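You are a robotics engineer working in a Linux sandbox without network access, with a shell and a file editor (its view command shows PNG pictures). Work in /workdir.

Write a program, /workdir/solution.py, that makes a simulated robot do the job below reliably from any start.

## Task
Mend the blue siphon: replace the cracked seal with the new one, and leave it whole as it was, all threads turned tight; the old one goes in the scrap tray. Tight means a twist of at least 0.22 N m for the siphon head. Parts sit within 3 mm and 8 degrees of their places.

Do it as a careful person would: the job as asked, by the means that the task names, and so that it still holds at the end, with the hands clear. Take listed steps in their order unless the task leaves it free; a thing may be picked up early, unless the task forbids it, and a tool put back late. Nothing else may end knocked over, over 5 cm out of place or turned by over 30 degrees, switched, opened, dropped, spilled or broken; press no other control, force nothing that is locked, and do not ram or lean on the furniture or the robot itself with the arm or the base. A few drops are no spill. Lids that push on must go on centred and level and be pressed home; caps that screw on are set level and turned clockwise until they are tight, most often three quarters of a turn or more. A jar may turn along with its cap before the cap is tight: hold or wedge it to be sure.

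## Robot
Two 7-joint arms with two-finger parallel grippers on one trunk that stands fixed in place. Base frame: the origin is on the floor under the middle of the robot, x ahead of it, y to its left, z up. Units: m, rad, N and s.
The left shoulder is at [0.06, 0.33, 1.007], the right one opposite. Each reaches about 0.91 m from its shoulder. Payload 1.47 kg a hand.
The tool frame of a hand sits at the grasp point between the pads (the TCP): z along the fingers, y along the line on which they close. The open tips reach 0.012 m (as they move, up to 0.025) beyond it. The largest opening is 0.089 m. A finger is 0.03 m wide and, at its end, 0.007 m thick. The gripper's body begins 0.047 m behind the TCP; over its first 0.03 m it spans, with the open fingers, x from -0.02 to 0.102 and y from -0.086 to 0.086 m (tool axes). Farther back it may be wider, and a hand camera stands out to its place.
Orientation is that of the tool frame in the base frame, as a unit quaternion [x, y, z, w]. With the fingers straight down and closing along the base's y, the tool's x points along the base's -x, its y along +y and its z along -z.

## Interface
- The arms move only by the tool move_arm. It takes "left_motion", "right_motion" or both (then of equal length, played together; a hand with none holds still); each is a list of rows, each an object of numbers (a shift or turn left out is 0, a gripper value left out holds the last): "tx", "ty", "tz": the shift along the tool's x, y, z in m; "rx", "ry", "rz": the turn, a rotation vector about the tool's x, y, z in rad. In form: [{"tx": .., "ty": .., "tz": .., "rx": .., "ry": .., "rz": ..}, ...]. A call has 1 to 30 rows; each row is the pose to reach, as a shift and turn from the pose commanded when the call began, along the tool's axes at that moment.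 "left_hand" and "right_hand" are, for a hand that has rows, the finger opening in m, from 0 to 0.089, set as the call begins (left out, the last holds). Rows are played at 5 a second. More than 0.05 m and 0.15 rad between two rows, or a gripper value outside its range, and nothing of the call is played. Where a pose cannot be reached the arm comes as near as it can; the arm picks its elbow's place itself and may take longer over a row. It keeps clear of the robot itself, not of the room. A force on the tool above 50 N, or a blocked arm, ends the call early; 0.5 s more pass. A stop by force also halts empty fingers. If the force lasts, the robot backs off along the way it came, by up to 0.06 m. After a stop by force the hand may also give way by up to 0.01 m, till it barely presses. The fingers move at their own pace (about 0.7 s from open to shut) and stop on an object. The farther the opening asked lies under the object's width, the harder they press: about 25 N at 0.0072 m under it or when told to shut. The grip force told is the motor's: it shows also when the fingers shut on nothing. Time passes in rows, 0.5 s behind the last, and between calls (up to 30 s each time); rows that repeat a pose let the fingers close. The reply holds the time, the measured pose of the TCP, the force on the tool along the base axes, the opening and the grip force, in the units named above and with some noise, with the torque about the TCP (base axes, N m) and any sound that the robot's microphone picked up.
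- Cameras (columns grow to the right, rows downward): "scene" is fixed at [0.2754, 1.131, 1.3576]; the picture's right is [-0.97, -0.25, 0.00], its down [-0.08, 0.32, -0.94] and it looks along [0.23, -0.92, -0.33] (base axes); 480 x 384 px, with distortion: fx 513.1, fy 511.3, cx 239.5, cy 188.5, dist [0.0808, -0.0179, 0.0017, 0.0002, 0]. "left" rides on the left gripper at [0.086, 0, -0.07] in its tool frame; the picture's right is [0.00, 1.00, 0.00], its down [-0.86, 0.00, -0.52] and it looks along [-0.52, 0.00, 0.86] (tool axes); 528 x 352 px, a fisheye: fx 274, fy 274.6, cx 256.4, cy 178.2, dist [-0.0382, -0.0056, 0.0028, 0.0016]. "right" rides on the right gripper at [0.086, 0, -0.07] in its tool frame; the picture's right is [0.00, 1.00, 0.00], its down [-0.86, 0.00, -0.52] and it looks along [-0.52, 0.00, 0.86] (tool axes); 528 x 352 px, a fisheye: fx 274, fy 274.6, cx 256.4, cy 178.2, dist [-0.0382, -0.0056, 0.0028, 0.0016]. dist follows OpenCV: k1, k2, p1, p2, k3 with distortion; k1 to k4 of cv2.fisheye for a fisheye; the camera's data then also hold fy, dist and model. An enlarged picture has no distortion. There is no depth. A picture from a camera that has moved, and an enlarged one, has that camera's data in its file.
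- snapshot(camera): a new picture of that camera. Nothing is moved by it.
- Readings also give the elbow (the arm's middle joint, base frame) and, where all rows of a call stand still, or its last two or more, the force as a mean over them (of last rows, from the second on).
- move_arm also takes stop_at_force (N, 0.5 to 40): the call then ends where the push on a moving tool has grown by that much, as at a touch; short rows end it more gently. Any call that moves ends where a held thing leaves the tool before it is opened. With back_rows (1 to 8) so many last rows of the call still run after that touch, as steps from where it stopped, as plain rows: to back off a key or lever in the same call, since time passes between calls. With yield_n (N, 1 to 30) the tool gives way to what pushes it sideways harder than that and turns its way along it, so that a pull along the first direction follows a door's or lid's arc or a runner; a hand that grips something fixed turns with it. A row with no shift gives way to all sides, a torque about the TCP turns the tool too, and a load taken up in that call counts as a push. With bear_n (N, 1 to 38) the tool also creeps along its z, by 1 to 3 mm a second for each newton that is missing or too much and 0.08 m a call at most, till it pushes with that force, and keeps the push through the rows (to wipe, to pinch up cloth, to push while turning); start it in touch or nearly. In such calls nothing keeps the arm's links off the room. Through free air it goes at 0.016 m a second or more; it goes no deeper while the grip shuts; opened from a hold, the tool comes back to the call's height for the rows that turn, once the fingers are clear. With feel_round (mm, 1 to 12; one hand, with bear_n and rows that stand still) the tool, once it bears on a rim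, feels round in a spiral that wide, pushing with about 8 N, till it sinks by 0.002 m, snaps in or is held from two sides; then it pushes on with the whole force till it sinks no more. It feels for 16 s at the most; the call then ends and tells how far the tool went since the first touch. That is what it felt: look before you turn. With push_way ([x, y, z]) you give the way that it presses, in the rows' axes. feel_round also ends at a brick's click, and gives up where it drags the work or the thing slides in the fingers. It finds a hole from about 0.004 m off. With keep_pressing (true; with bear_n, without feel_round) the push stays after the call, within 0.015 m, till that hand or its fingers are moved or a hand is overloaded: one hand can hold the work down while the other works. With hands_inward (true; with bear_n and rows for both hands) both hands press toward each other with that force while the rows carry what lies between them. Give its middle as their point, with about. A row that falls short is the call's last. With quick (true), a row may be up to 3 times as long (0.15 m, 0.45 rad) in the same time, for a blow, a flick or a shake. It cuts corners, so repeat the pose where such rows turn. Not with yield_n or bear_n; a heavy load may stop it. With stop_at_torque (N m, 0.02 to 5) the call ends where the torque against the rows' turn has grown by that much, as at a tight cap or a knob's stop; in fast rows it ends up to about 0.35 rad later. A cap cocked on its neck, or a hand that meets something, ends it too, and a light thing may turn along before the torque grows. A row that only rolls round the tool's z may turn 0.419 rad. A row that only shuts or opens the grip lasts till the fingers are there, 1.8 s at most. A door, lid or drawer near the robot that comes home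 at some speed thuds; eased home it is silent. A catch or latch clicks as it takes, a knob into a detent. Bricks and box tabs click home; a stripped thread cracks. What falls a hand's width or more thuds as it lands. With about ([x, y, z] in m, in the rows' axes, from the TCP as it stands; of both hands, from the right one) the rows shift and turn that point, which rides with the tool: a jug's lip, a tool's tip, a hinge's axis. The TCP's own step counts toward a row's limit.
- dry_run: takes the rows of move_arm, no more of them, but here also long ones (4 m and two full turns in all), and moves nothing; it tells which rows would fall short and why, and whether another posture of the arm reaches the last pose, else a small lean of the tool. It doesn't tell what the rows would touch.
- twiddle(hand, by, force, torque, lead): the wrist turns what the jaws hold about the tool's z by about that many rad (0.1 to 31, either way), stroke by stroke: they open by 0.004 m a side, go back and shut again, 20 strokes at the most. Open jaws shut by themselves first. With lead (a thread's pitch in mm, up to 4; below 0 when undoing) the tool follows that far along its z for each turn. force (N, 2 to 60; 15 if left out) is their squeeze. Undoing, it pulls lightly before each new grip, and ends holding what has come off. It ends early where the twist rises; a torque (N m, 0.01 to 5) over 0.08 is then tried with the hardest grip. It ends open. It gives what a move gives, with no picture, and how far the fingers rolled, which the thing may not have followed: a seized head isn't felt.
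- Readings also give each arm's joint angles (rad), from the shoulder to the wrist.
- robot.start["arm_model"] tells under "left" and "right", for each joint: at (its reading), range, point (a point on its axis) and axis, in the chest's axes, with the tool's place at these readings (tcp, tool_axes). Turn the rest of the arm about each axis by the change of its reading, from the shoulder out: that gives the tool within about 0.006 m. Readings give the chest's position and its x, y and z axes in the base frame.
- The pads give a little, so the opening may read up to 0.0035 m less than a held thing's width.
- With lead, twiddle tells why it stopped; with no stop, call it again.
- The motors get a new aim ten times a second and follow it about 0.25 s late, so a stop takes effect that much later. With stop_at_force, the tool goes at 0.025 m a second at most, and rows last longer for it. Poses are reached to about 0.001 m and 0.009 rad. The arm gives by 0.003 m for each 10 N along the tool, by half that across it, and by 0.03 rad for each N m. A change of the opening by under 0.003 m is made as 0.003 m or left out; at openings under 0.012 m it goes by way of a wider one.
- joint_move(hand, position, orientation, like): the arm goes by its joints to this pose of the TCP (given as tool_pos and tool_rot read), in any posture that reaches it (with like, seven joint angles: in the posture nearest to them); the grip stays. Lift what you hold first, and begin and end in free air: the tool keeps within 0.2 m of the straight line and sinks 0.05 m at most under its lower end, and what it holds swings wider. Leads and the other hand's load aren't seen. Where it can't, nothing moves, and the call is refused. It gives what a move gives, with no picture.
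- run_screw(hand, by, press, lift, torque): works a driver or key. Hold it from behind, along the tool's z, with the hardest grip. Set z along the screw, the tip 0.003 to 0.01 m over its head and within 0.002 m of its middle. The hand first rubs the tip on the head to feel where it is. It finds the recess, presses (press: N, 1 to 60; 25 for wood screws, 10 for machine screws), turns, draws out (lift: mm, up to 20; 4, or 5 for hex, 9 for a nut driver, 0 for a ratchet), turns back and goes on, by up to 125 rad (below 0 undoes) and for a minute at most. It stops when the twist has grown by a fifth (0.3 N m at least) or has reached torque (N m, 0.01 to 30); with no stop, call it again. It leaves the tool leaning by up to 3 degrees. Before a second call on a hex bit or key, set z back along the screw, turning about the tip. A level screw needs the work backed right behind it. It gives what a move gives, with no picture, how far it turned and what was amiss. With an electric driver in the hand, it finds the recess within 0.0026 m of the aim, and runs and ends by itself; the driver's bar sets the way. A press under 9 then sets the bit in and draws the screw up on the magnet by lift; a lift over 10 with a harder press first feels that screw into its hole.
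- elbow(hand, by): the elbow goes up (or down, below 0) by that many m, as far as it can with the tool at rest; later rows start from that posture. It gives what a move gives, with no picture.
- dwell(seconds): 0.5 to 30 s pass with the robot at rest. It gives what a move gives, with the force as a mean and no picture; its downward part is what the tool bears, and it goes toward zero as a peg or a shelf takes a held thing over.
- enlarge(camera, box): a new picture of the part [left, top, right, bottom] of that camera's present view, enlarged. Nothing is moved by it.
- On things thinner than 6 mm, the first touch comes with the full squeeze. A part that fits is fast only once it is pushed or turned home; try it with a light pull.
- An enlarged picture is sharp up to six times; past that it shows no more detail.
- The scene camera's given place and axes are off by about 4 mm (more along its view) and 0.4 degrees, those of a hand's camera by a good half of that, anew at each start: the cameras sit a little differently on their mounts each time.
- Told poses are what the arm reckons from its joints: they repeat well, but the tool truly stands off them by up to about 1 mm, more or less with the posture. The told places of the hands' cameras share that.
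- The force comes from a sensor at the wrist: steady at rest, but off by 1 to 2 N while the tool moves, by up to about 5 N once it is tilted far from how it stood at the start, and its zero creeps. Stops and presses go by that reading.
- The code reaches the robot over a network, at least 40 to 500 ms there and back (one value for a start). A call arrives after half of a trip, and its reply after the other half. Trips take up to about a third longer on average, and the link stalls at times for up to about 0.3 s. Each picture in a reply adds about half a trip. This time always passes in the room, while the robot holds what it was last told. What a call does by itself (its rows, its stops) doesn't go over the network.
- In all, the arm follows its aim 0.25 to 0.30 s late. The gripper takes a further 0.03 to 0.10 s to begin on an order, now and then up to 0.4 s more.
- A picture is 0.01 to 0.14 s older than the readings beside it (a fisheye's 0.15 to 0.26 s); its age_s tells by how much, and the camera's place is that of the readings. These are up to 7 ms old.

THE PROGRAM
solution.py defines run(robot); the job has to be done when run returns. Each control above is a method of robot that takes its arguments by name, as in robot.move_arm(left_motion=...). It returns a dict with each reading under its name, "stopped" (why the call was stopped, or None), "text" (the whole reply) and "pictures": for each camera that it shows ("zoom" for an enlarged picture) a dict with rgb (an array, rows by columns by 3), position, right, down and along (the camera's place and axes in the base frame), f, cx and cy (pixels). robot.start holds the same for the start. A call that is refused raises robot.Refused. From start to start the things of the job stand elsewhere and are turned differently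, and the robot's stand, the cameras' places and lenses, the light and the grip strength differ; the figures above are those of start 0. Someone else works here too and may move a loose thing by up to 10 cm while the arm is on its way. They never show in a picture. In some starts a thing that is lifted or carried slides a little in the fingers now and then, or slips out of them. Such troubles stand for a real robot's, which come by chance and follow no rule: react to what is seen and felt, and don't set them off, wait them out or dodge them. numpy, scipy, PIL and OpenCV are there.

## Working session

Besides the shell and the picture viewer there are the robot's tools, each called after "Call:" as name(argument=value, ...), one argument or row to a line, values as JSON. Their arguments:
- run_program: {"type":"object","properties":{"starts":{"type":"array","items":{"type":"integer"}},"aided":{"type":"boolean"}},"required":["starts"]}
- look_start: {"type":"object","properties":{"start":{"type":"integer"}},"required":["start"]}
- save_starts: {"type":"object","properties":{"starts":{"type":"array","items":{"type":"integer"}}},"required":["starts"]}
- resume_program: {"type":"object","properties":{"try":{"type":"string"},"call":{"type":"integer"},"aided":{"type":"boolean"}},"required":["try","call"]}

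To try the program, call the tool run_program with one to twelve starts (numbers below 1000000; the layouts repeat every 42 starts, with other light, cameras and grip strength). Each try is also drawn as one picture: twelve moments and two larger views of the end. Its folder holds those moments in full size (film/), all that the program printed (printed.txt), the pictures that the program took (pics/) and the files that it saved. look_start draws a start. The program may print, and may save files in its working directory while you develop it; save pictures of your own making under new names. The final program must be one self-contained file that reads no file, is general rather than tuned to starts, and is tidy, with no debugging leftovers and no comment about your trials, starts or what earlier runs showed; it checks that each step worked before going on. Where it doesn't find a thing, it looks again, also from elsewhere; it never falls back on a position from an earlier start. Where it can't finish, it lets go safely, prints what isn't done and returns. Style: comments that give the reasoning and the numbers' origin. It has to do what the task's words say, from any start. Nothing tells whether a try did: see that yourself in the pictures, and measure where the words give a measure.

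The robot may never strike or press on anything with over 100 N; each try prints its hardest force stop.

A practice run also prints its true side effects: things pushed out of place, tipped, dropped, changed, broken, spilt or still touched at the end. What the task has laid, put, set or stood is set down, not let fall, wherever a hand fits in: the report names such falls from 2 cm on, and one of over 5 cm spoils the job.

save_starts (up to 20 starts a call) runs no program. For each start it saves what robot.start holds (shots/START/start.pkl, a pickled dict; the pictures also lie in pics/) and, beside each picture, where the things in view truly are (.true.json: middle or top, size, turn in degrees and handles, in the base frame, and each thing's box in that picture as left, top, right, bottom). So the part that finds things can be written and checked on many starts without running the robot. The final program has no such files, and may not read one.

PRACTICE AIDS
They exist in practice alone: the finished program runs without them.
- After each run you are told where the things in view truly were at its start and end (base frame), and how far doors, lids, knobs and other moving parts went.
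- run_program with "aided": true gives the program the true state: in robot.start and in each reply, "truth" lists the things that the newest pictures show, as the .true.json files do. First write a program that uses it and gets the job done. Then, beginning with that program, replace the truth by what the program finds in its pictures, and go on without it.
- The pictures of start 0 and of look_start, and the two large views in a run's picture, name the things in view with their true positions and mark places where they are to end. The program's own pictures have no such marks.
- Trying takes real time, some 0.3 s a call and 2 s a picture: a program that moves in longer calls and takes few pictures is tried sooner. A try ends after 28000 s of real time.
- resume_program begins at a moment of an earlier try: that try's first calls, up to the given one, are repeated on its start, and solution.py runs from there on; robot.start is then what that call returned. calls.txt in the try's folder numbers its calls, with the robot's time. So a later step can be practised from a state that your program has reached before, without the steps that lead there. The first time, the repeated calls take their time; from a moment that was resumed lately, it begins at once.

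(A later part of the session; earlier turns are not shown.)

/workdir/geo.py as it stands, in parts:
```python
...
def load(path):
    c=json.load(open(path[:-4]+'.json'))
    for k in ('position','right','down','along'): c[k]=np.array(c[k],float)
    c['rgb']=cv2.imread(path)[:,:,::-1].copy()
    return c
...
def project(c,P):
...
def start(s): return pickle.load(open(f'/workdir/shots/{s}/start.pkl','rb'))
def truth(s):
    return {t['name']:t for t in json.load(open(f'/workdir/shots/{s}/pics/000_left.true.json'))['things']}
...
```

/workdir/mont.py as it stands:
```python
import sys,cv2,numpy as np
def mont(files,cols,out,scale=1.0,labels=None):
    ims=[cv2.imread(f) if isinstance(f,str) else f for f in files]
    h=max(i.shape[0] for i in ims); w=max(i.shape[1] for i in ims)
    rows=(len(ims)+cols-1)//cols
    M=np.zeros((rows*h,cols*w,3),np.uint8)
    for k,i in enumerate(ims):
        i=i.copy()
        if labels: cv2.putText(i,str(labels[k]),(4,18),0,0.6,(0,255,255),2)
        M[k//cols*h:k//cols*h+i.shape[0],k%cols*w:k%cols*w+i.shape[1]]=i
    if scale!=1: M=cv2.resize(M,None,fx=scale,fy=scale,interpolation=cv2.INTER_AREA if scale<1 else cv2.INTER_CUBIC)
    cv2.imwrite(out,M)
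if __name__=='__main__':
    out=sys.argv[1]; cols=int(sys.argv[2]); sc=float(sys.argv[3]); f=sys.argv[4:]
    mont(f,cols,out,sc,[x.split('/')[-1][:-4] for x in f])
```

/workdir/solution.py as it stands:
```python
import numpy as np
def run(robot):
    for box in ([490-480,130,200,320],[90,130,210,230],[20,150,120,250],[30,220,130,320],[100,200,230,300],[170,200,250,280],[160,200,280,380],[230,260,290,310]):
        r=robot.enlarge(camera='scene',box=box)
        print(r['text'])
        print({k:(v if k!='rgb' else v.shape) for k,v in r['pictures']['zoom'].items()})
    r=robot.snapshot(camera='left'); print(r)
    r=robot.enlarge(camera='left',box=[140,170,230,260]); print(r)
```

View /workdir/my/a.png

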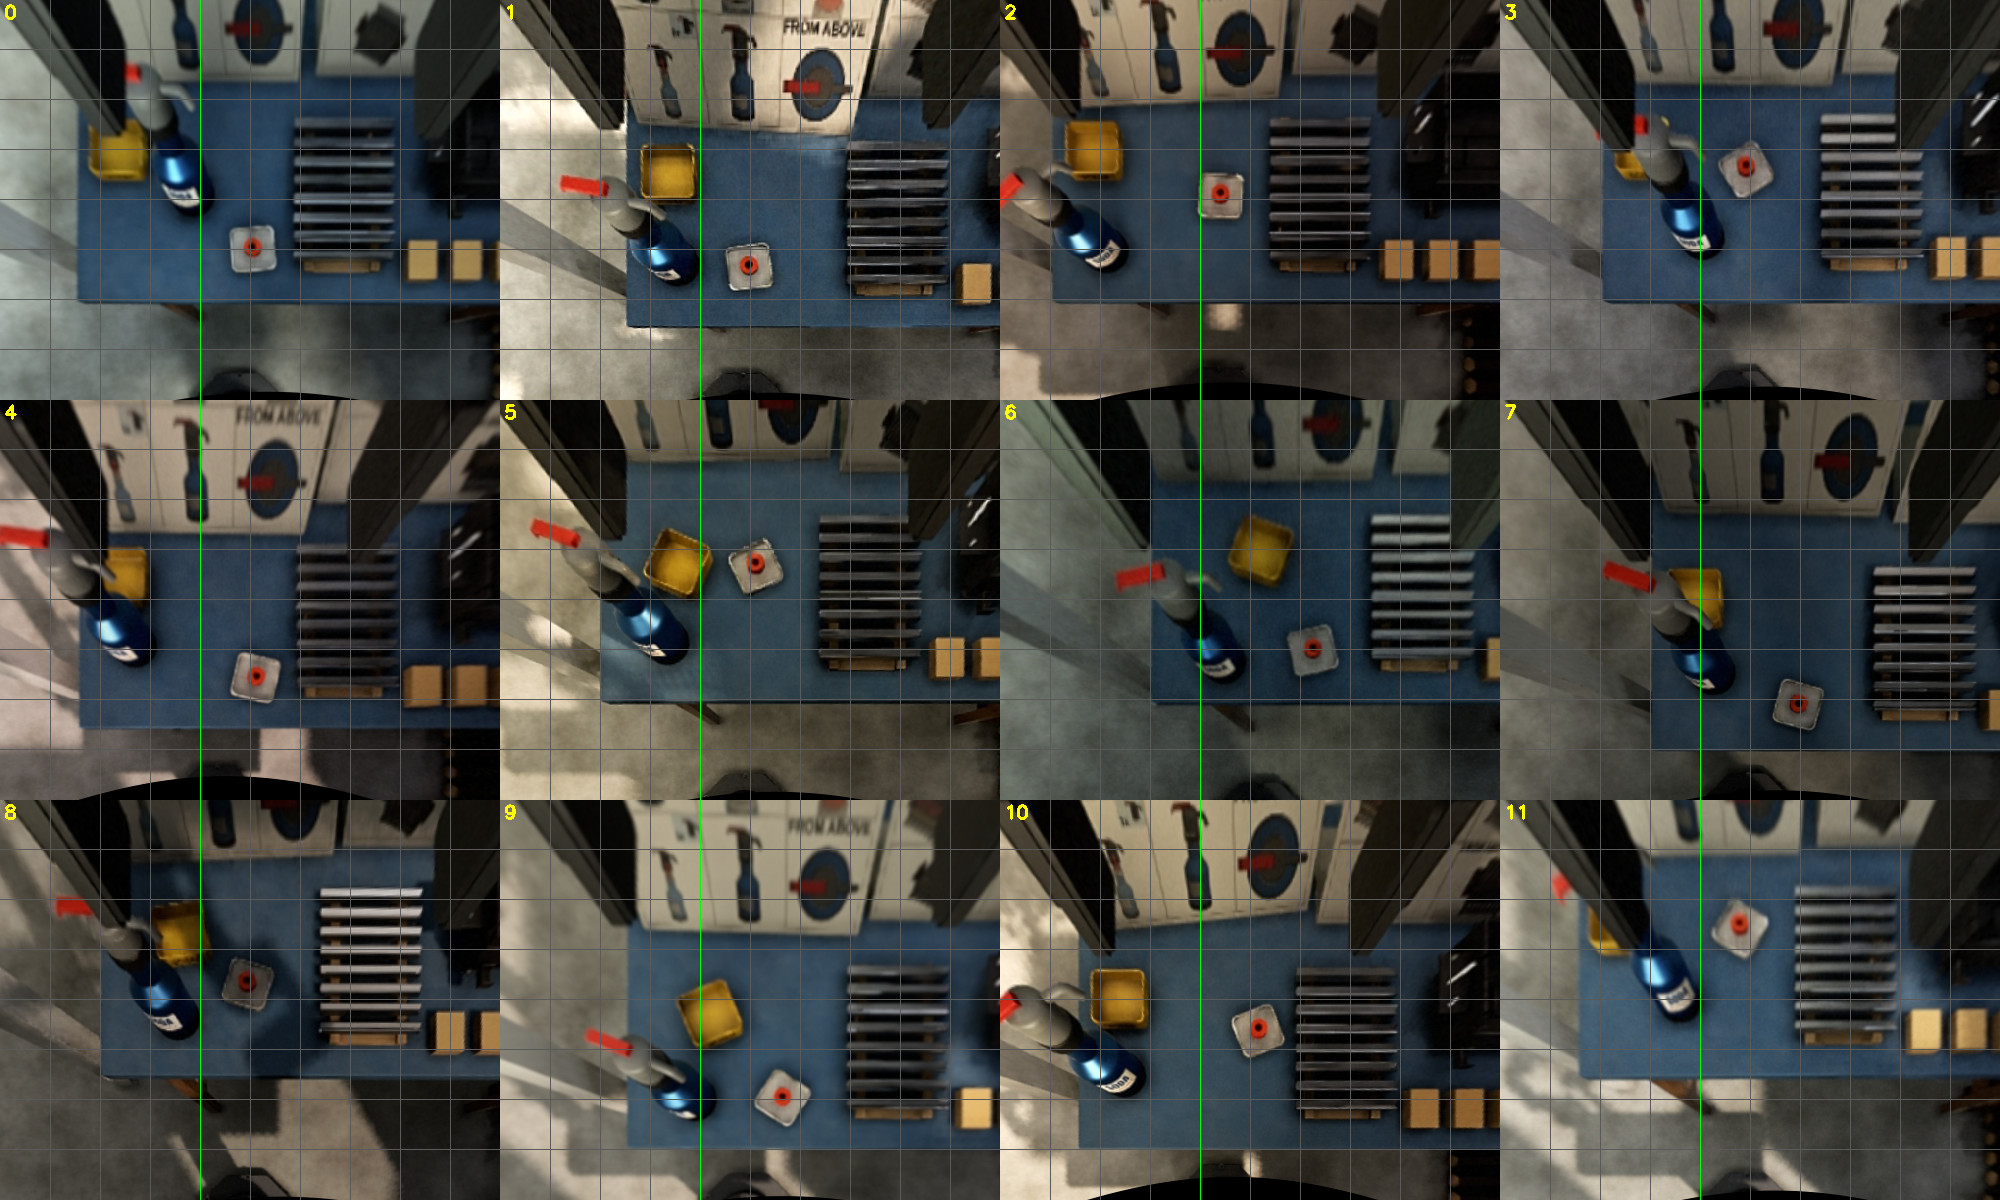

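```bash
cd /workdir; cat >> geo.py <<'E'
def side(c,ax,r,z0,z1,res):
    # picture on the upright plane through the axis, facing the camera
    d=np.array([ax[0],ax[1]])-c['position'][:2]; d/=np.linalg.norm(d); e=np.array([d[1],-d[0]])
    s=np.arange(-r,r,res); z=np.arange(z1,z0,-res)
    Z,S=np.meshgrid(z,s,indexing='ij')
    p=project(c,np.stack([ax[0]+S*e[0],ax[1]+S*e[1],Z],-1)).astype(np.float32)
    return cv2.remap(c['rgb'],p[...,0],p[...,1],cv2.INTER_CUBIC)
def grid(im,r,z0,z1,res,step=0.01):
    im=im[:,:,::-1].copy()
    for z in np.arange(np.ceil(z0/step)*step,z1,step):
        v=int(round((z1-z)/res)); im[v:v+1,::4]=(0,255,0); cv2.putText(im,f'{z*1000:.0f}',(0,v),0,0.4,(0,255,255),1)
    for s in np.arange(-np.floor(r/step)*step,r,step):
        u=int(round((s+r)/res)); im[::4,u:u+1]=(0,255,0); cv2.putText(im,f'{s*1000:.0f}',(u,10),0,0.4,(0,255,255),1)
    return im
def fk(m,q,pts=False):
    R=np.eye(3); t=np.zeros(3); P=[];A=[]
    for a,p,q0,qi in zip(m['axis'],m['point'],m['at'],q):
        a=np.array(a);a=a/np.linalg.norm(a);p=np.array(p)
        P.append(R@p+t);A.append(R@a)
        Ri=Rot.from_rotvec(a*(qi-q0)).as_matrix()
        t=R@(p-Ri@p)+t; R=R@Ri
    pos=R@np.array(m['tcp'])+t+[0,0,1.007]; ax=R@np.array(m['tool_axes']).T
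    if pts: return pos,ax,np.array(P)+[0,0,1.007],np.array(A)
    return pos,ax
def ik(m,q,pos,R,it=60):
    q=np.array(q,float); lo,hi=np.array(m['range']).T
    for _ in range(it):
        p,a,P,A=fk(m,q,True)
        e=np.r_[pos-p,Rot.from_matrix(R@a.T).as_rotvec()*0.3]
        if np.linalg.norm(e)<1e-4: break
        J=np.r_[np.cross(A,p-P).T,A.T*0.3]
        dq=J.T@np.linalg.solve(J@J.T+1e-4*np.eye(6),e); dq*=min(1,0.3/np.abs(dq).max())
        q=np.clip(q+dq,lo,hi)
    return q,np.linalg.norm(e)
E
python3 - <<'E'
from geo import *
from mont import mont
c=load('runs/004_start2/pics/007_zoom.png')
a=grid(side(c,(0.5,0.188),0.06,0.72,0.99,0.00025),0.06,0.72,0.99,0.00025)
c=load('runs/004_start2/pics/006_zoom.png')
b=grid(side(c,(0.5,0.188),0.05,0.87,0.99,0.000125),0.05,0.87,0.99,0.000125)
c=load('runs/004_start2/pics/008_zoom.png')
d=grid(side(c,(0.607,-0.04),0.04,0.72,0.78,0.000125),0.04,0.72,0.78,0.000125,0.005)
mont([a,b,d],3,'my/a.png')
m=start(0)['arm_model']
for h in m:
  for q in ([0]*7,):
    print(h,[np.round(x,3) for x in fk(m[h],q,True)])
E
```

```text
left [array([-0.041,  0.33 ,  1.889]), array([[-1.,  0., -0.],
       [-0., -1., -0.],
       [-0., -0.,  1.]]), array([[ 0.06 ,  0.33 ,  1.007],
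       [ 0.06 ,  0.33 ,  1.007],
       [ 0.06 ,  0.33 ,  1.3  ],
       [ 0.113,  0.33 ,  1.3  ],
       [ 0.035,  0.33 ,  1.642],
       [ 0.035,  0.33 ,  1.642],
       [-0.041,  0.33 ,  1.739]]), array([[ 0.,  0., -1.],
       [ 0.,  1.,  0.],
       [-0.,  0., -1.],
       [-0.,  1.,  0.],
       [-0.,  0., -1.],
       [-0.,  1.,  0.],
       [ 0.,  0., -1.]])]
right [array([-0.041, -0.33 ,  1.889]), array([[-1., -0.,  0.],
       [ 0., -1., -0.],
       [ 0., -0.,  1.]]), array([[ 0.06 , -0.33 ,  1.007],
       [ 0.06 , -0.33 ,  1.007],
       [ 0.06 , -0.33 ,  1.3  ],
       [ 0.112, -0.33 ,  1.3  ],
       [ 0.035, -0.33 ,  1.643],
       [ 0.035, -0.33 ,  1.643],
       [-0.041, -0.33 ,  1.74 ]]), array([[ 0.,  0.,  1.],
       [ 0.,  1.,  0.],
       [ 0., -0.,  1.],
       [ 0.,  1., -0.],
       [ 0., -0.,  1.],
       [ 0.,  1.,  0.],
       [ 0., -0.,  1.]])]
```

View /workdir/my/a.png

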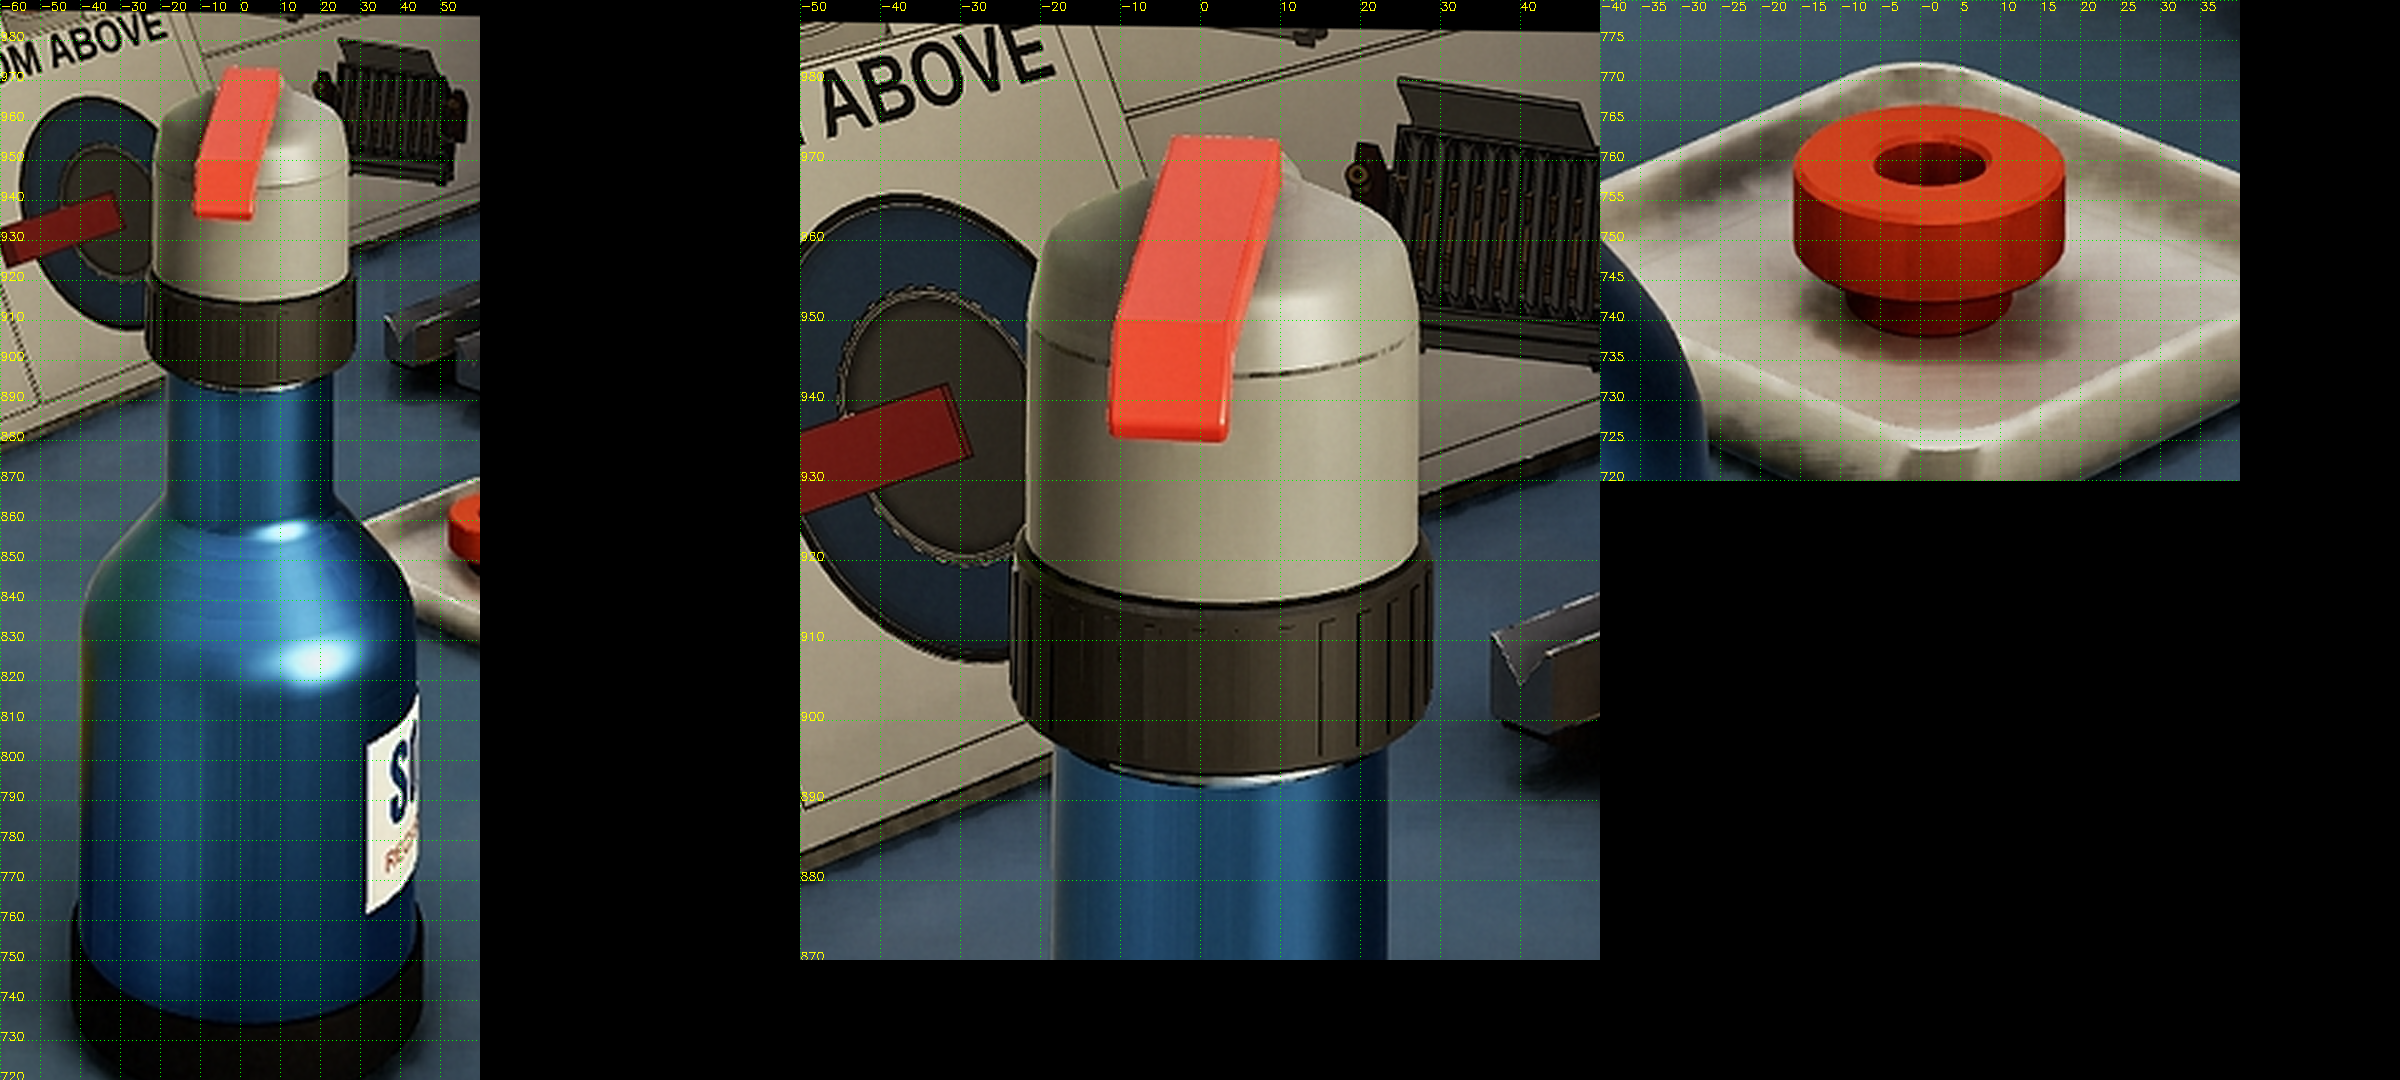

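```bash
cd /workdir; cat > dev.py <<'E'
import numpy as np
from scipy.spatial.transform import Rotation as Rot
np.set_printoptions(precision=4,suppress=True,linewidth=200)
def down(yaw):
    c,s=np.cos(yaw),np.sin(yaw)
    return np.array([[-c,-s,0],[-s,c,0],[0,0,-1.]])
def level(az,pitch=0.0):
    z=np.array([np.cos(az)*np.cos(pitch),np.sin(az)*np.cos(pitch),-np.sin(pitch)]); y=np.array([-np.sin(az),np.cos(az),0])
    return np.array([np.cross(y,z),y,z]).T
class B:
    def __init__(s,robot):
        s.r=robot; s.last=robot.start; s.truth={}; s.note(robot.start)
    def note(s,r):
        if 'left_tool_pos' in r: s.last=r
        for t in r.get('truth',[]): s.truth[t['name']]=t
        return r
    def pose(s,h):
        return np.array(s.last[h+'_tool_pos']),Rot.from_quat(s.last[h+'_tool_rot']).as_matrix()
    def show(s,h,tag=''):
        r=s.last;p,R=s.pose(h)
        print(tag,h,'t',r['time'],p,'yaw %.1f'%np.degrees(np.arctan2(-R[0,1],R[1,1])),'z',R[:,2],'F',r[h+'_contact_force'],'T',r[h+'_ft_torque'],'w',r[h+'_grip_width'],r[h+'_gripper_force'],'q',r[h+'_joint angles'],'stop',r['stopped'],[k for k in r if not k.startswith(('left_','right_','chest','time','stopped','text','truth','pictures','arm_model'))])
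    def rows(s,h,rows,w=None,tag='',**kw):
        a={h+'_motion':[dict(zip(('tx','ty','tz','rx','ry','rz'),map(float,x))) for x in rows]}
        if w is not None: a[h+'_hand']=float(w)
        r=s.note(s.r.move_arm(**a,**kw)); s.show(h,tag); return r
    def go(s,h,pos=None,R=None,w=None,step=0.04,rstep=0.14,tag='go',**kw):
        p0,R0=s.pose(h)
        if pos is None: pos=p0
        if R is None: R=R0
        d=R0.T@(np.array(pos)-p0); rv=Rot.from_matrix(R0.T@R).as_rotvec()
        n=max(1,int(np.ceil(max(np.linalg.norm(d)/step,np.linalg.norm(rv)/rstep))))
        n=min(n,30)
        return s.rows(h,[np.r_[d,rv]*(i+1)/n for i in range(n)],w,tag,**kw)
    def roll(s,h,a,dz=0,rstep=0.2,w=None,**kw):
        n=int(np.ceil(abs(a)/rstep))
        return s.rows(h,[np.array([0,0,dz,0,0,a])*(i+1)/n for i in range(n)],w,'roll',**kw)
    def grip(s,h,w,n=4): return s.rows(h,[np.zeros(6)]*n,w,'grip')
    def snap(s,c): return s.note(s.r.snapshot(camera=c))
    def zoom(s,c,box): return s.note(s.r.enlarge(camera=c,box=[float(x) for x in box]))
    def pr(s):
        for t in s.truth.values(): print('   ',t['name'],t.get('centre',t.get('top')),t['size'],t['yaw'],t.get('tilt'),t.get('foot_top_z'))
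def zoom_at(b,cam,P,r):
    pic=b.snap(cam)['pictures'][cam]
    q=(np.array(P)-pic['position']); d=np.linalg.norm(q)
    px=project(pic,P); h=max(pic['f']*r/d,30)
    H,W=pic['rgb'].shape[:2]
    return b.zoom(cam,[max(0,px[0]-h),max(0,px[1]-h),min(W,px[0]+h),min(H,px[1]+h)])
E
sed -n '/^def axes/,/^def start/p' geo.py | head -n -1 >> dev.py
cat > mk.sh <<'E'
cat dev.py $1 > solution.py
E
cat > e1.py <<'E'
def run(robot):
    b=B(robot)
    F=np.array(b.truth['siphon flask']['centre']); yaw=np.radians(b.truth['siphon head']['yaw'])
    az=np.radians(-55)
    u=np.array([np.cos(az),np.sin(az),0]); N=np.array([F[0],F[1],0.884])
    b.go('left',N-u*0.14+[0,0,0.15],level(az,0.7))
    b.go('left',N-u*0.14,level(az))
    b.snap('left'); b.snap('scene')
    b.go('left',N-u*0.003,level(az),step=0.015,stop_at_force=8)
    b.grip('left',0.02)
    b.snap('left'); b.snap('scene'); b.pr()
    H=np.array([F[0],F[1],1.03])
    b.go('right',H+[0,0,0.03],down(yaw))
    b.go('right',H,down(yaw))
    zoom_at(b,'right',[F[0],F[1],0.95],0.07)
    b.roll('right',np.pi)
    b.go('right',H,down(yaw+np.pi))
    zoom_at(b,'right',[F[0],F[1],0.95],0.07)
    b.go('right',[F[0],F[1],0.942],down(yaw+np.pi),step=0.015,stop_at_force=8)
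    b.grip('right',0.03)
    b.snap('right'); zoom_at(b,'scene',[F[0],F[1],0.92],0.12); b.pr()
E
sh mk.sh e1.py
```

```text
(no output)
```

Call:
run_program(
  starts=[5],
  aided=true,
)

```text
start 5: the program ran to its end; ended at 33 s after 21 calls; force stops 0; side effects: ss bottle is still touched; ss head is still touched; picture: runs/005_start5/film.png
truly, at the start (base frame, m): siphon flask middle [0.515, 0.063, 0.829], turned -113.0 degrees; new seal middle [0.661, -0.113, 0.753], turned -63.0 degrees; siphon head middle [0.515, 0.063, 0.938], turned -113.0 degrees; scrap top [0.658, 0.035, 0.744], turned 66.0 degrees
truly, at the end (base frame, m): siphon flask middle [0.515, 0.063, 0.829], turned -114.0 degrees; new seal middle [0.661, -0.113, 0.753], turned -63.0 degrees; siphon head middle [0.515, 0.063, 0.938], turned -114.0 degrees; scrap top [0.658, 0.035, 0.744], turned 66.0 degrees; scrap tray middle [0.658, 0.035, 0.754], turned 66.0 degrees; spares dish middle [0.661, -0.113, 0.746], turned -63.0 degrees; grate bar middle [0.52, -0.33, 0.757], turned 0.0 degrees; grate bar middle [0.484, -0.33, 0.757], turned 0.0 degrees; grate bar middle [0.556, -0.33, 0.757], turned 0.0 degrees; grate bar middle [0.592, -0.33, 0.757], turned 0.0 degrees; bar rest middle [0.61, -0.33, 0.746], turned -90.0 degrees; grate bar middle [0.628, -0.33, 0.757], turned 0.0 degrees; grate bar middle [0.664, -0.33, 0.757], turned 0.0 degrees
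, 0.07] -113.0 0 [0.903, 0.973]
    scrap [0.658, 0.035, 0.744] [0.094, 0.094] 66.0 None None
    scrap tray [0.658, 0.035, 0.754] [0.1, 0.1, 0.028] 66.0 0 [0.74, 0.768]
    spares dish [0.661, -0.113, 0.746] [0.085, 0.085, 0.012] -63.0 0 [0.74, 0.752]
    grate bar [0.664, -0.33, 0.757] [0.016, 0.19, 0.021] 0.0 0 [0.747, 0.768]
    bar rest [0.61, -0.33, 0.746] [0.148, 0.3, 0.012] -90.0 0 [0.74, 0.752]
go right t 19.0 [0.5159 0.063  1.0597] yaw -113.0 z [-0.0039 -0.005  -1.    ] F [0.2, -0.5, 0.5] T [0.07, 0.03, 0.01] w 0.089 0.1 q [0.935, 0.499, -0.346, 1.126, 0.162, 1.546, -0.545] stop None ["right joints allow a turn about the tool's z of"]
go right t 20.7 [0.5156 0.0626 1.0314] yaw -112.8 z [ 0.0045  0.0078 -1.    ] F [-0.1, -0.3, 0.1] T [0.05, -0.02, 0.0] w 0.089 0.2 q [0.993, 0.471, -0.401, 1.262, 0.185, 1.435, -0.562] stop None ["right joints allow a turn about the tool's z of"]
roll right t 25.6 [0.5144 0.0628 1.0307] yaw 67.2 z [ 0.0056  0.0061 -1.    ] F [0.0, -0.1, 0.0] T [0.02, 0.0, 0.01] w 0.089 0.1 q [1.302, 0.592, -0.899, 1.253, 0.456, 1.492, 2.431] stop None ["right joints allow a turn about the tool's z of"]
go right t 26.4 [0.5147 0.0639 1.0299] yaw 66.7 z [-0.0044 -0.0005 -1.    ] F [0.0, -0.2, 0.2] T [0.03, -0.01, -0.01] w 0.089 0.1 q [1.286, 0.607, -0.894, 1.227, 0.463, 1.515, 2.44] stop None ["right joints allow a turn about the tool's z of"]
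go right t 31.0 [0.5152 0.0621 0.9418] yaw 67.2 z [ 0.0022 -0.0033 -1.    ] F [0.0, -0.1, 0.0] T [0.01, -0.01, 0.0] w 0.089 0.2 q [1.342, 0.625, -0.864, 1.471, 0.48, 1.269, 2.398] stop None ["right joints allow a turn about the tool's z of"]
grip right t 32.8 [0.5147 0.0622 0.9422] yaw 67.2 z [ 0.0022 -0.0033 -1.    ] F [-1.5, 0.5, 0.3] T [0.02, 0.02, -0.02] w 0.0518 27.8 q [1.342, 0.623, -0.864, 1.471, 0.48, 1.269, 2.398] stop None ["right joints allow a turn about the tool's z of"]
    siphon flask [0.515, 0.063, 0.829] [0.088, 0.088, 0.178] -114.0 0 [0.74, 0.918]
    new seal [0.661, -0.113, 0.753] [0.034, 0.034, 0.018] -63.0 0 [0.744, 0.762]
    siphon head [0.515, 0.063, 0.938] [0.117, 0.052, 0.07] -114.0 0 [0.903, 0.973]
    scrap [0.658, 0.035, 0.744] [0.094, 0.094] 66.0 None None
    scrap tray [0.658, 0.035, 0.754] [0.1, 0.1, 0.028] 66.0 0 [0.74, 0.768]
    spares dish [0.661, -0.113, 0.746] [0.085, 0.085, 0.012] -63.0 0 [0.74, 0.752]
    grate bar [0.664, -0.33, 0.757] [0.016, 0.19, 0.021] 0.0 0 [0.747, 0.768]
    bar rest [0.61, -0.33, 0.746] [0.148, 0.3, 0.012] -90.0 0 [0.74, 0.752]
```

```bash
cd /workdir; grep -v '^   ' runs/005_start5/printed.txt | head -6; ls runs/005_start5/pics/*.png; python3 mont.py my/a.png 4 1 $(ls runs/005_start5/pics/*.png | tail -n +4)
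```

```text
go left t 3.5 [0.4345 0.1786 1.0347] yaw -55.1 z [ 0.438  -0.6242 -0.647 ] F [0.1, 0.1, -0.1] T [-0.02, 0.0, 0.0] w 0.089 0.0 q [1.443, -1.503, -1.093, 2.665, -1.173, 0.853, -3.065] stop None ["left joints allow a turn about the tool's z of"]
go left t 4.5 [0.4344 0.1761 0.9977] yaw -54.7 z [ 0.4998 -0.7076 -0.4995] F [-0.2, -0.1, -0.2] T [-0.01, -0.03, 0.04] w 0.089 0.0 q [1.435, -2.023, -1.351, 2.782, -1.614, 1.025, -3.058] stop None ['left hand out of reach, approached as far as the arm can', "left joints allow a turn about the tool's z of"]
go left t 13.3 [0.5131 0.066  0.883 ] yaw -54.9 z [ 0.5749 -0.8182 -0.0064] F [0.0, 0.4, -0.3] T [-0.03, -0.03, -0.01] w 0.089 0.0 q [1.871, -2.019, -1.89, 2.225, -3.04, 0.073, -2.217] stop None ["left joints allow a turn about the tool's z of"]
grip left t 15.1 [0.5127 0.0659 0.8831] yaw -54.9 z [ 0.5749 -0.8182 -0.0039] F [-0.8, 0.1, 2.6] T [0.07, 0.02, 0.3] w 0.0419 27.4 q [1.871, -2.019, -1.89, 2.225, -3.042, 0.072, -2.218] stop None ["left joints allow a turn about the tool's z of"]
go right t 19.0 [0.5159 0.063  1.0597] yaw -113.0 z [-0.0039 -0.005  -1.    ] F [0.2, -0.5, 0.5] T [0.07, 0.03, 0.01] w 0.089 0.1 q [0.935, 0.499, -0.346, 1.126, 0.162, 1.546, -0.545] stop None ["right joints allow a turn about the tool's z of"]
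go right t 20.7 [0.5156 0.0626 1.0314] yaw -112.8 z [ 0.0045  0.0078 -1.    ] F [-0.1, -0.3, 0.1] T [0.05, -0.02, 0.0] w 0.089 0.2 q [0.993, 0.471, -0.401, 1.262, 0.185, 1.435, -0.562] stop None ["right joints allow a turn about the tool's z of"]
runs/005_start5/pics/000_left.png
runs/005_start5/pics/000_right.png
runs/005_start5/pics/000_scene.png
runs/005_start5/pics/003_left.png
runs/005_start5/pics/004_scene.png
runs/005_start5/pics/008_left.png
runs/005_start5/pics/009_scene.png
runs/005_start5/pics/013_right.png
runs/005_start5/pics/014_zoom.png
runs/005_start5/pics/018_right.png
runs/005_start5/pics/019_zoom.png
runs/005_start5/pics/023_right.png
runs/005_start5/pics/024_scene.png
runs/005_start5/pics/025_zoom.png
```

View /workdir/my/a.png

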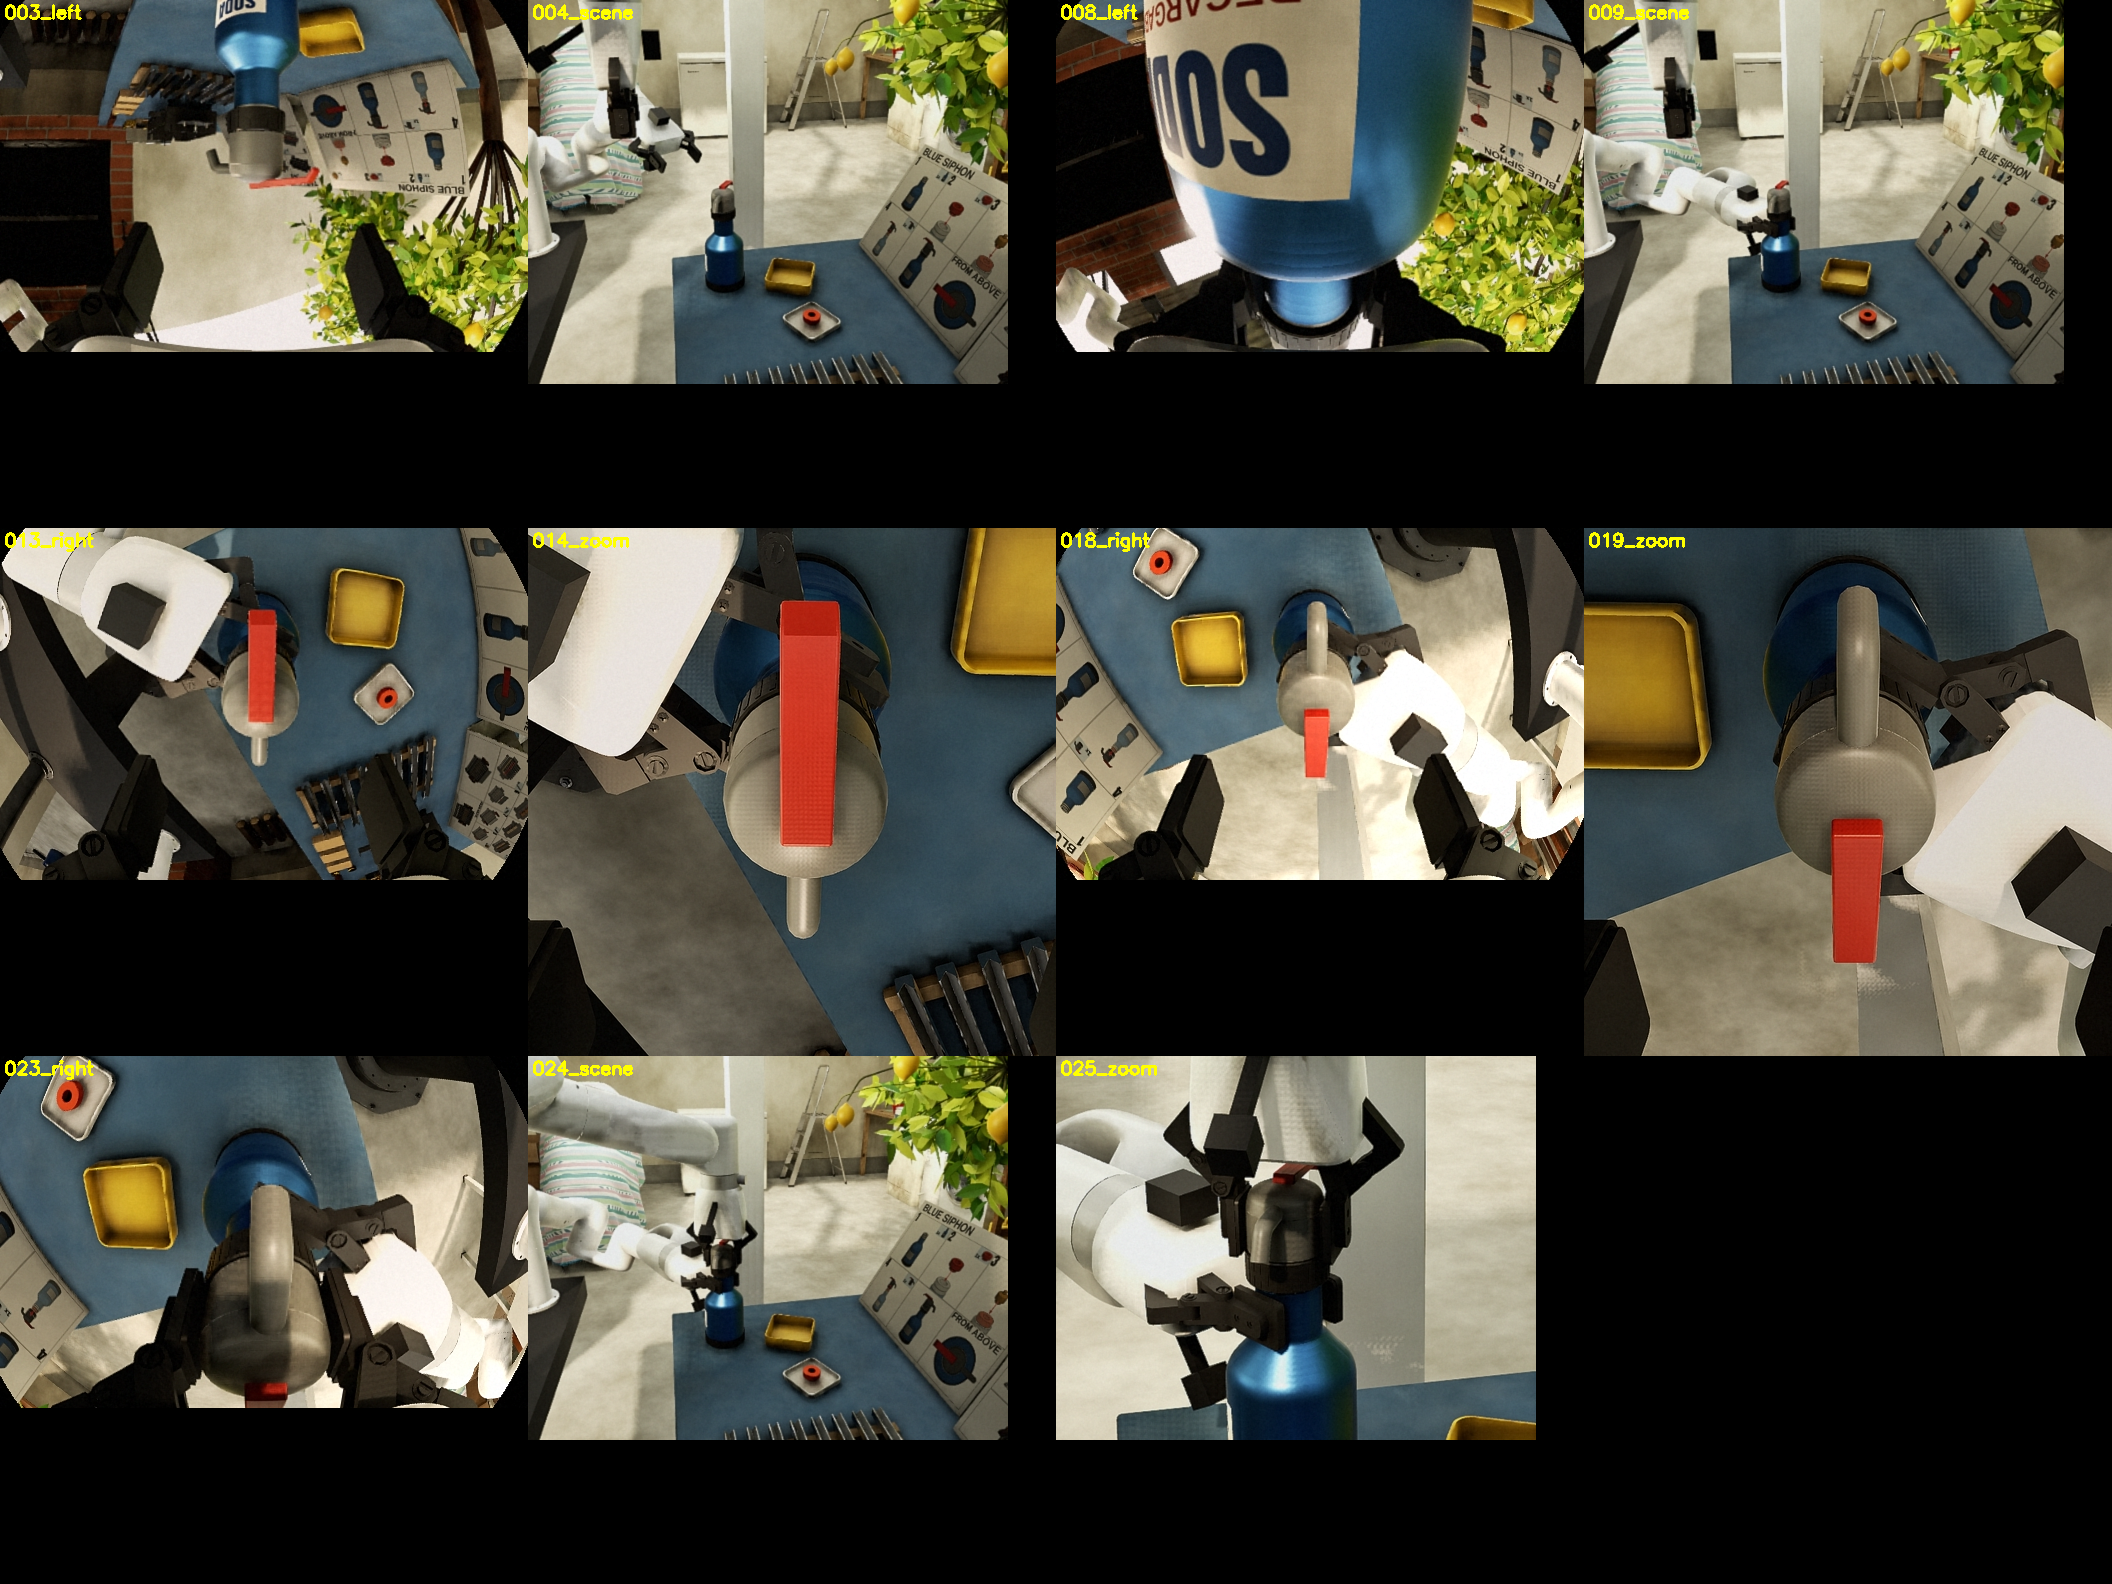

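View /workdir/runs/005_start5/film.png

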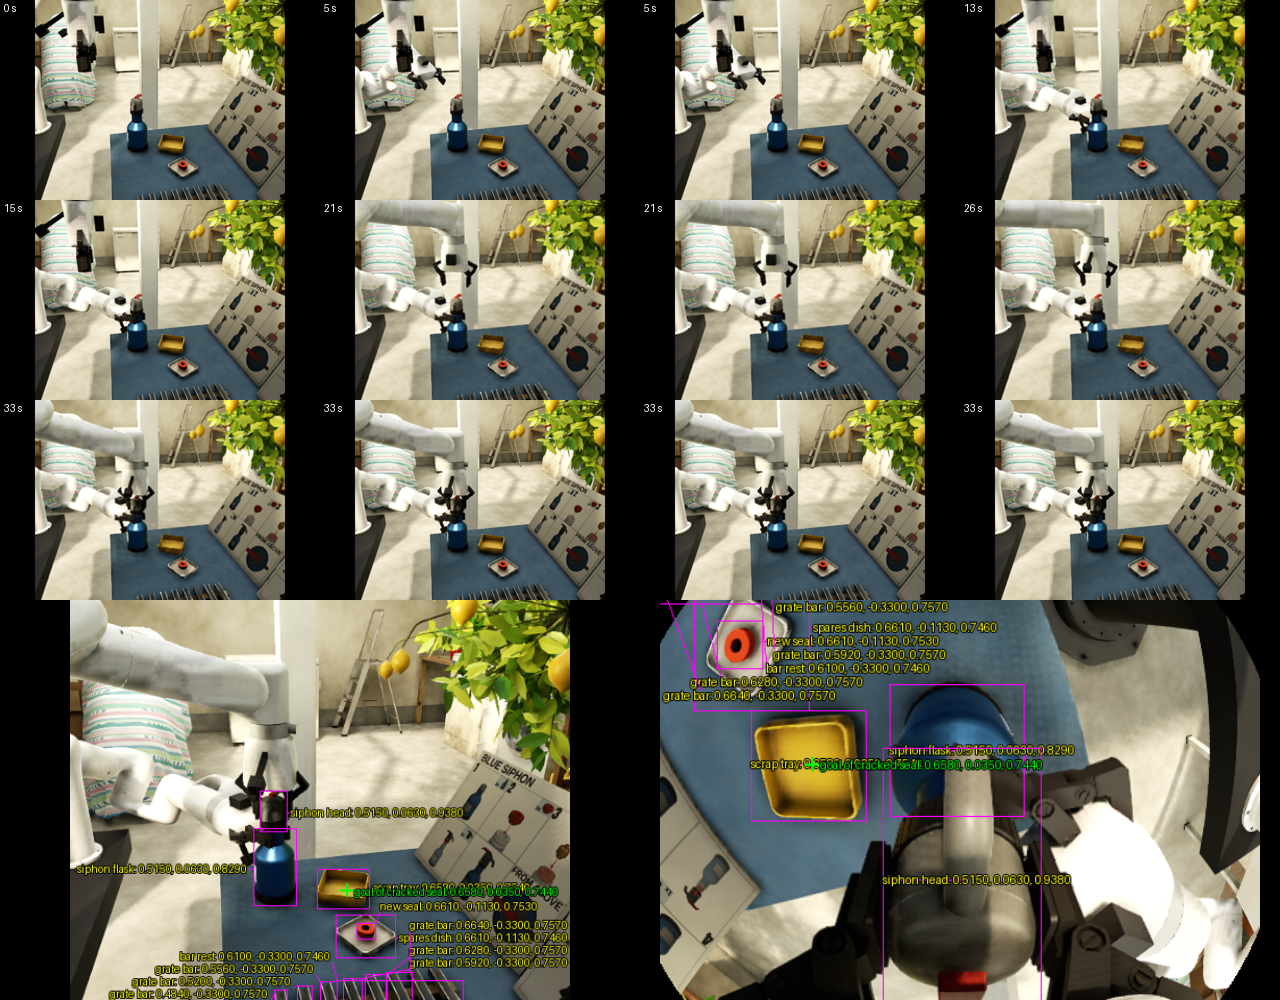

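```bash
cd /workdir; cat > e2.py <<'E'
def run(robot):
    b=B(robot)
    print(robot.start['text'])
    for i in range(14):
        fz=b.last['right_contact_force'][2]
        dz=-np.clip((fz+1.0)*0.0003,-0.001,0.002)
        r=b.roll('right',-0.1 if i<2 else -0.4,dz=dz,rstep=0.1)
        print('     L',r['left_contact_force'],r['left_ft_torque'],r['left_tool_pos'])
        if i==0: print(r['text'])
    zoom_at(b,'scene',[0.515,0.063,0.92],0.08); b.pr()
E
sh mk.sh e2.py
```

```text
(no output)
```

Call:
resume_program(
  try="005_start5",
  call=18,
  aided=true,
)

```text
start 5: the program ran to its end; ended at 52 s after 16 calls; force stops 0; side effects: ss bottle is still touched; ss head is still touched; picture: runs/006_start5/film.png
truly, at the start (base frame, m): siphon flask middle [0.515, 0.063, 0.829], turned -113.0 degrees; new seal middle [0.661, -0.113, 0.753], turned -63.0 degrees; siphon head middle [0.515, 0.063, 0.938], turned -113.0 degrees; scrap top [0.658, 0.035, 0.744], turned 66.0 degrees
truly, at the end (base frame, m): siphon flask middle [0.515, 0.063, 0.829], turned -114.0 degrees; new seal middle [0.661, -0.113, 0.753], turned -63.0 degrees; siphon head middle [0.515, 0.063, 0.94], turned 172.0 degrees; scrap top [0.658, 0.035, 0.744], turned 66.0 degrees; scrap tray middle [0.658, 0.035, 0.754], turned 66.0 degrees; spares dish middle [0.661, -0.113, 0.746], turned -63.0 degrees; grate bar middle [0.52, -0.33, 0.757], turned 0.0 degrees; grate bar middle [0.484, -0.33, 0.757], turned 0.0 degrees; grate bar middle [0.556, -0.33, 0.757], turned 0.0 degrees; grate bar middle [0.592, -0.33, 0.757], turned 0.0 degrees; bar rest middle [0.61, -0.33, 0.746], turned -90.0 degrees; grate bar middle [0.628, -0.33, 0.757], turned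 0.0 degrees; grate bar middle [0.664, -0.33, 0.757], turned 0.0 degrees
9435] yaw -121.2 z [-0.001   0.0017 -1.    ] F [-1.0, 2.5, -0.3] T [0.18, 0.04, -0.04] w 0.0518 28.4 q [0.969, 0.487, -0.333, 1.48, 0.168, 1.203, -0.417] stop None ["right joints allow a turn about the tool's z of"]
     L [-0.3, -0.9, 3.0] [-0.09, 0.05, 0.12] [0.5126, 0.0655, 0.8831]
roll right t 46.3 [0.5152 0.0629 0.9437] yaw -98.2 z [-0.0011  0.0043 -1.    ] F [-2.2, 1.1, 0.3] T [0.04, 0.06, -0.03] w 0.0518 27.7 q [0.944, 0.482, -0.302, 1.484, 0.152, 1.199, -0.808] stop None ["right joints allow a turn about the tool's z of"]
     L [-0.1, -0.8, 2.7] [-0.17, 0.0, -0.02] [0.5127, 0.0656, 0.8831]
roll right t 47.7 [0.515  0.0629 0.9439] yaw -75.0 z [-0.0012 -0.0016 -1.    ] F [-1.7, 2.1, 0.0] T [0.06, 0.0, -0.04] w 0.0518 27.6 q [0.887, 0.476, -0.227, 1.482, 0.112, 1.199, -1.187] stop None ["right joints allow a turn about the tool's z of"]
     L [-0.2, -1.2, 2.8] [-0.15, -0.01, 0.01] [0.5127, 0.0655, 0.8831]
roll right t 49.2 [0.5152 0.0628 0.9442] yaw -52.2 z [-0.0018  0.0009 -1.    ] F [-2.3, 0.7, 0.9] T [0.02, 0.1, -0.03] w 0.0518 28.1 q [0.829, 0.471, -0.152, 1.48, 0.075, 1.199, -1.566] stop None ["right joints allow a turn about the tool's z of"]
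     L [0.8, -1.4, 2.6] [-0.12, -0.09, 0.02] [0.5129, 0.0655, 0.8832]
roll right t 50.6 [0.5151 0.0627 0.9444] yaw -29.5 z [-0.0024 -0.0014 -1.    ] F [-2.8, 1.2, -0.8] T [0.13, -0.02, -0.05] w 0.0518 27.8 q [0.806, 0.469, -0.122, 1.48, 0.059, 1.197, -1.951] stop None ["right joints allow a turn about the tool's z of"]
     L [0.3, -1.1, 3.1] [-0.17, 0.05, 0.03] [0.513, 0.0655, 0.8832]
roll right t 52.1 [0.5152 0.0626 0.9446] yaw -6.5 z [-0.0021 -0.0019 -1.    ] F [-3.4, 0.5, 1.0] T [0.1, 0.01, -0.05] w 0.0518 28.3 q [0.749, 0.468, -0.049, 1.48, 0.024, 1.197, -2.328] stop None ["right joints allow a turn about the tool's z of"]
     L [0.5, -1.0, 3.1] [-0.12, 0.05, 0.04] [0.5134, 0.0656, 0.8832]
    siphon flask [0.515, 0.063, 0.829] [0.088, 0.088, 0.178] -114.0 0 [0.74, 0.918]
    new seal [0.661, -0.113, 0.753] [0.034, 0.034, 0.018] -63.0 0 [0.744, 0.762]
    siphon head [0.515, 0.063, 0.94] [0.117, 0.052, 0.07] 172.0 0 [0.905, 0.976]
    scrap [0.658, 0.035, 0.744] [0.094, 0.094] 66.0 None None
    scrap tray [0.658, 0.035, 0.754] [0.1, 0.1, 0.028] 66.0 0 [0.74, 0.768]
    spares dish [0.661, -0.113, 0.746] [0.085, 0.085, 0.012] -63.0 0 [0.74, 0.752]
    grate bar [0.664, -0.33, 0.757] [0.016, 0.19, 0.021] 0.0 0 [0.747, 0.768]
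    bar rest [0.61, -0.33, 0.746] [0.148, 0.3, 0.012] -90.0 0 [0.74, 0.752]
```

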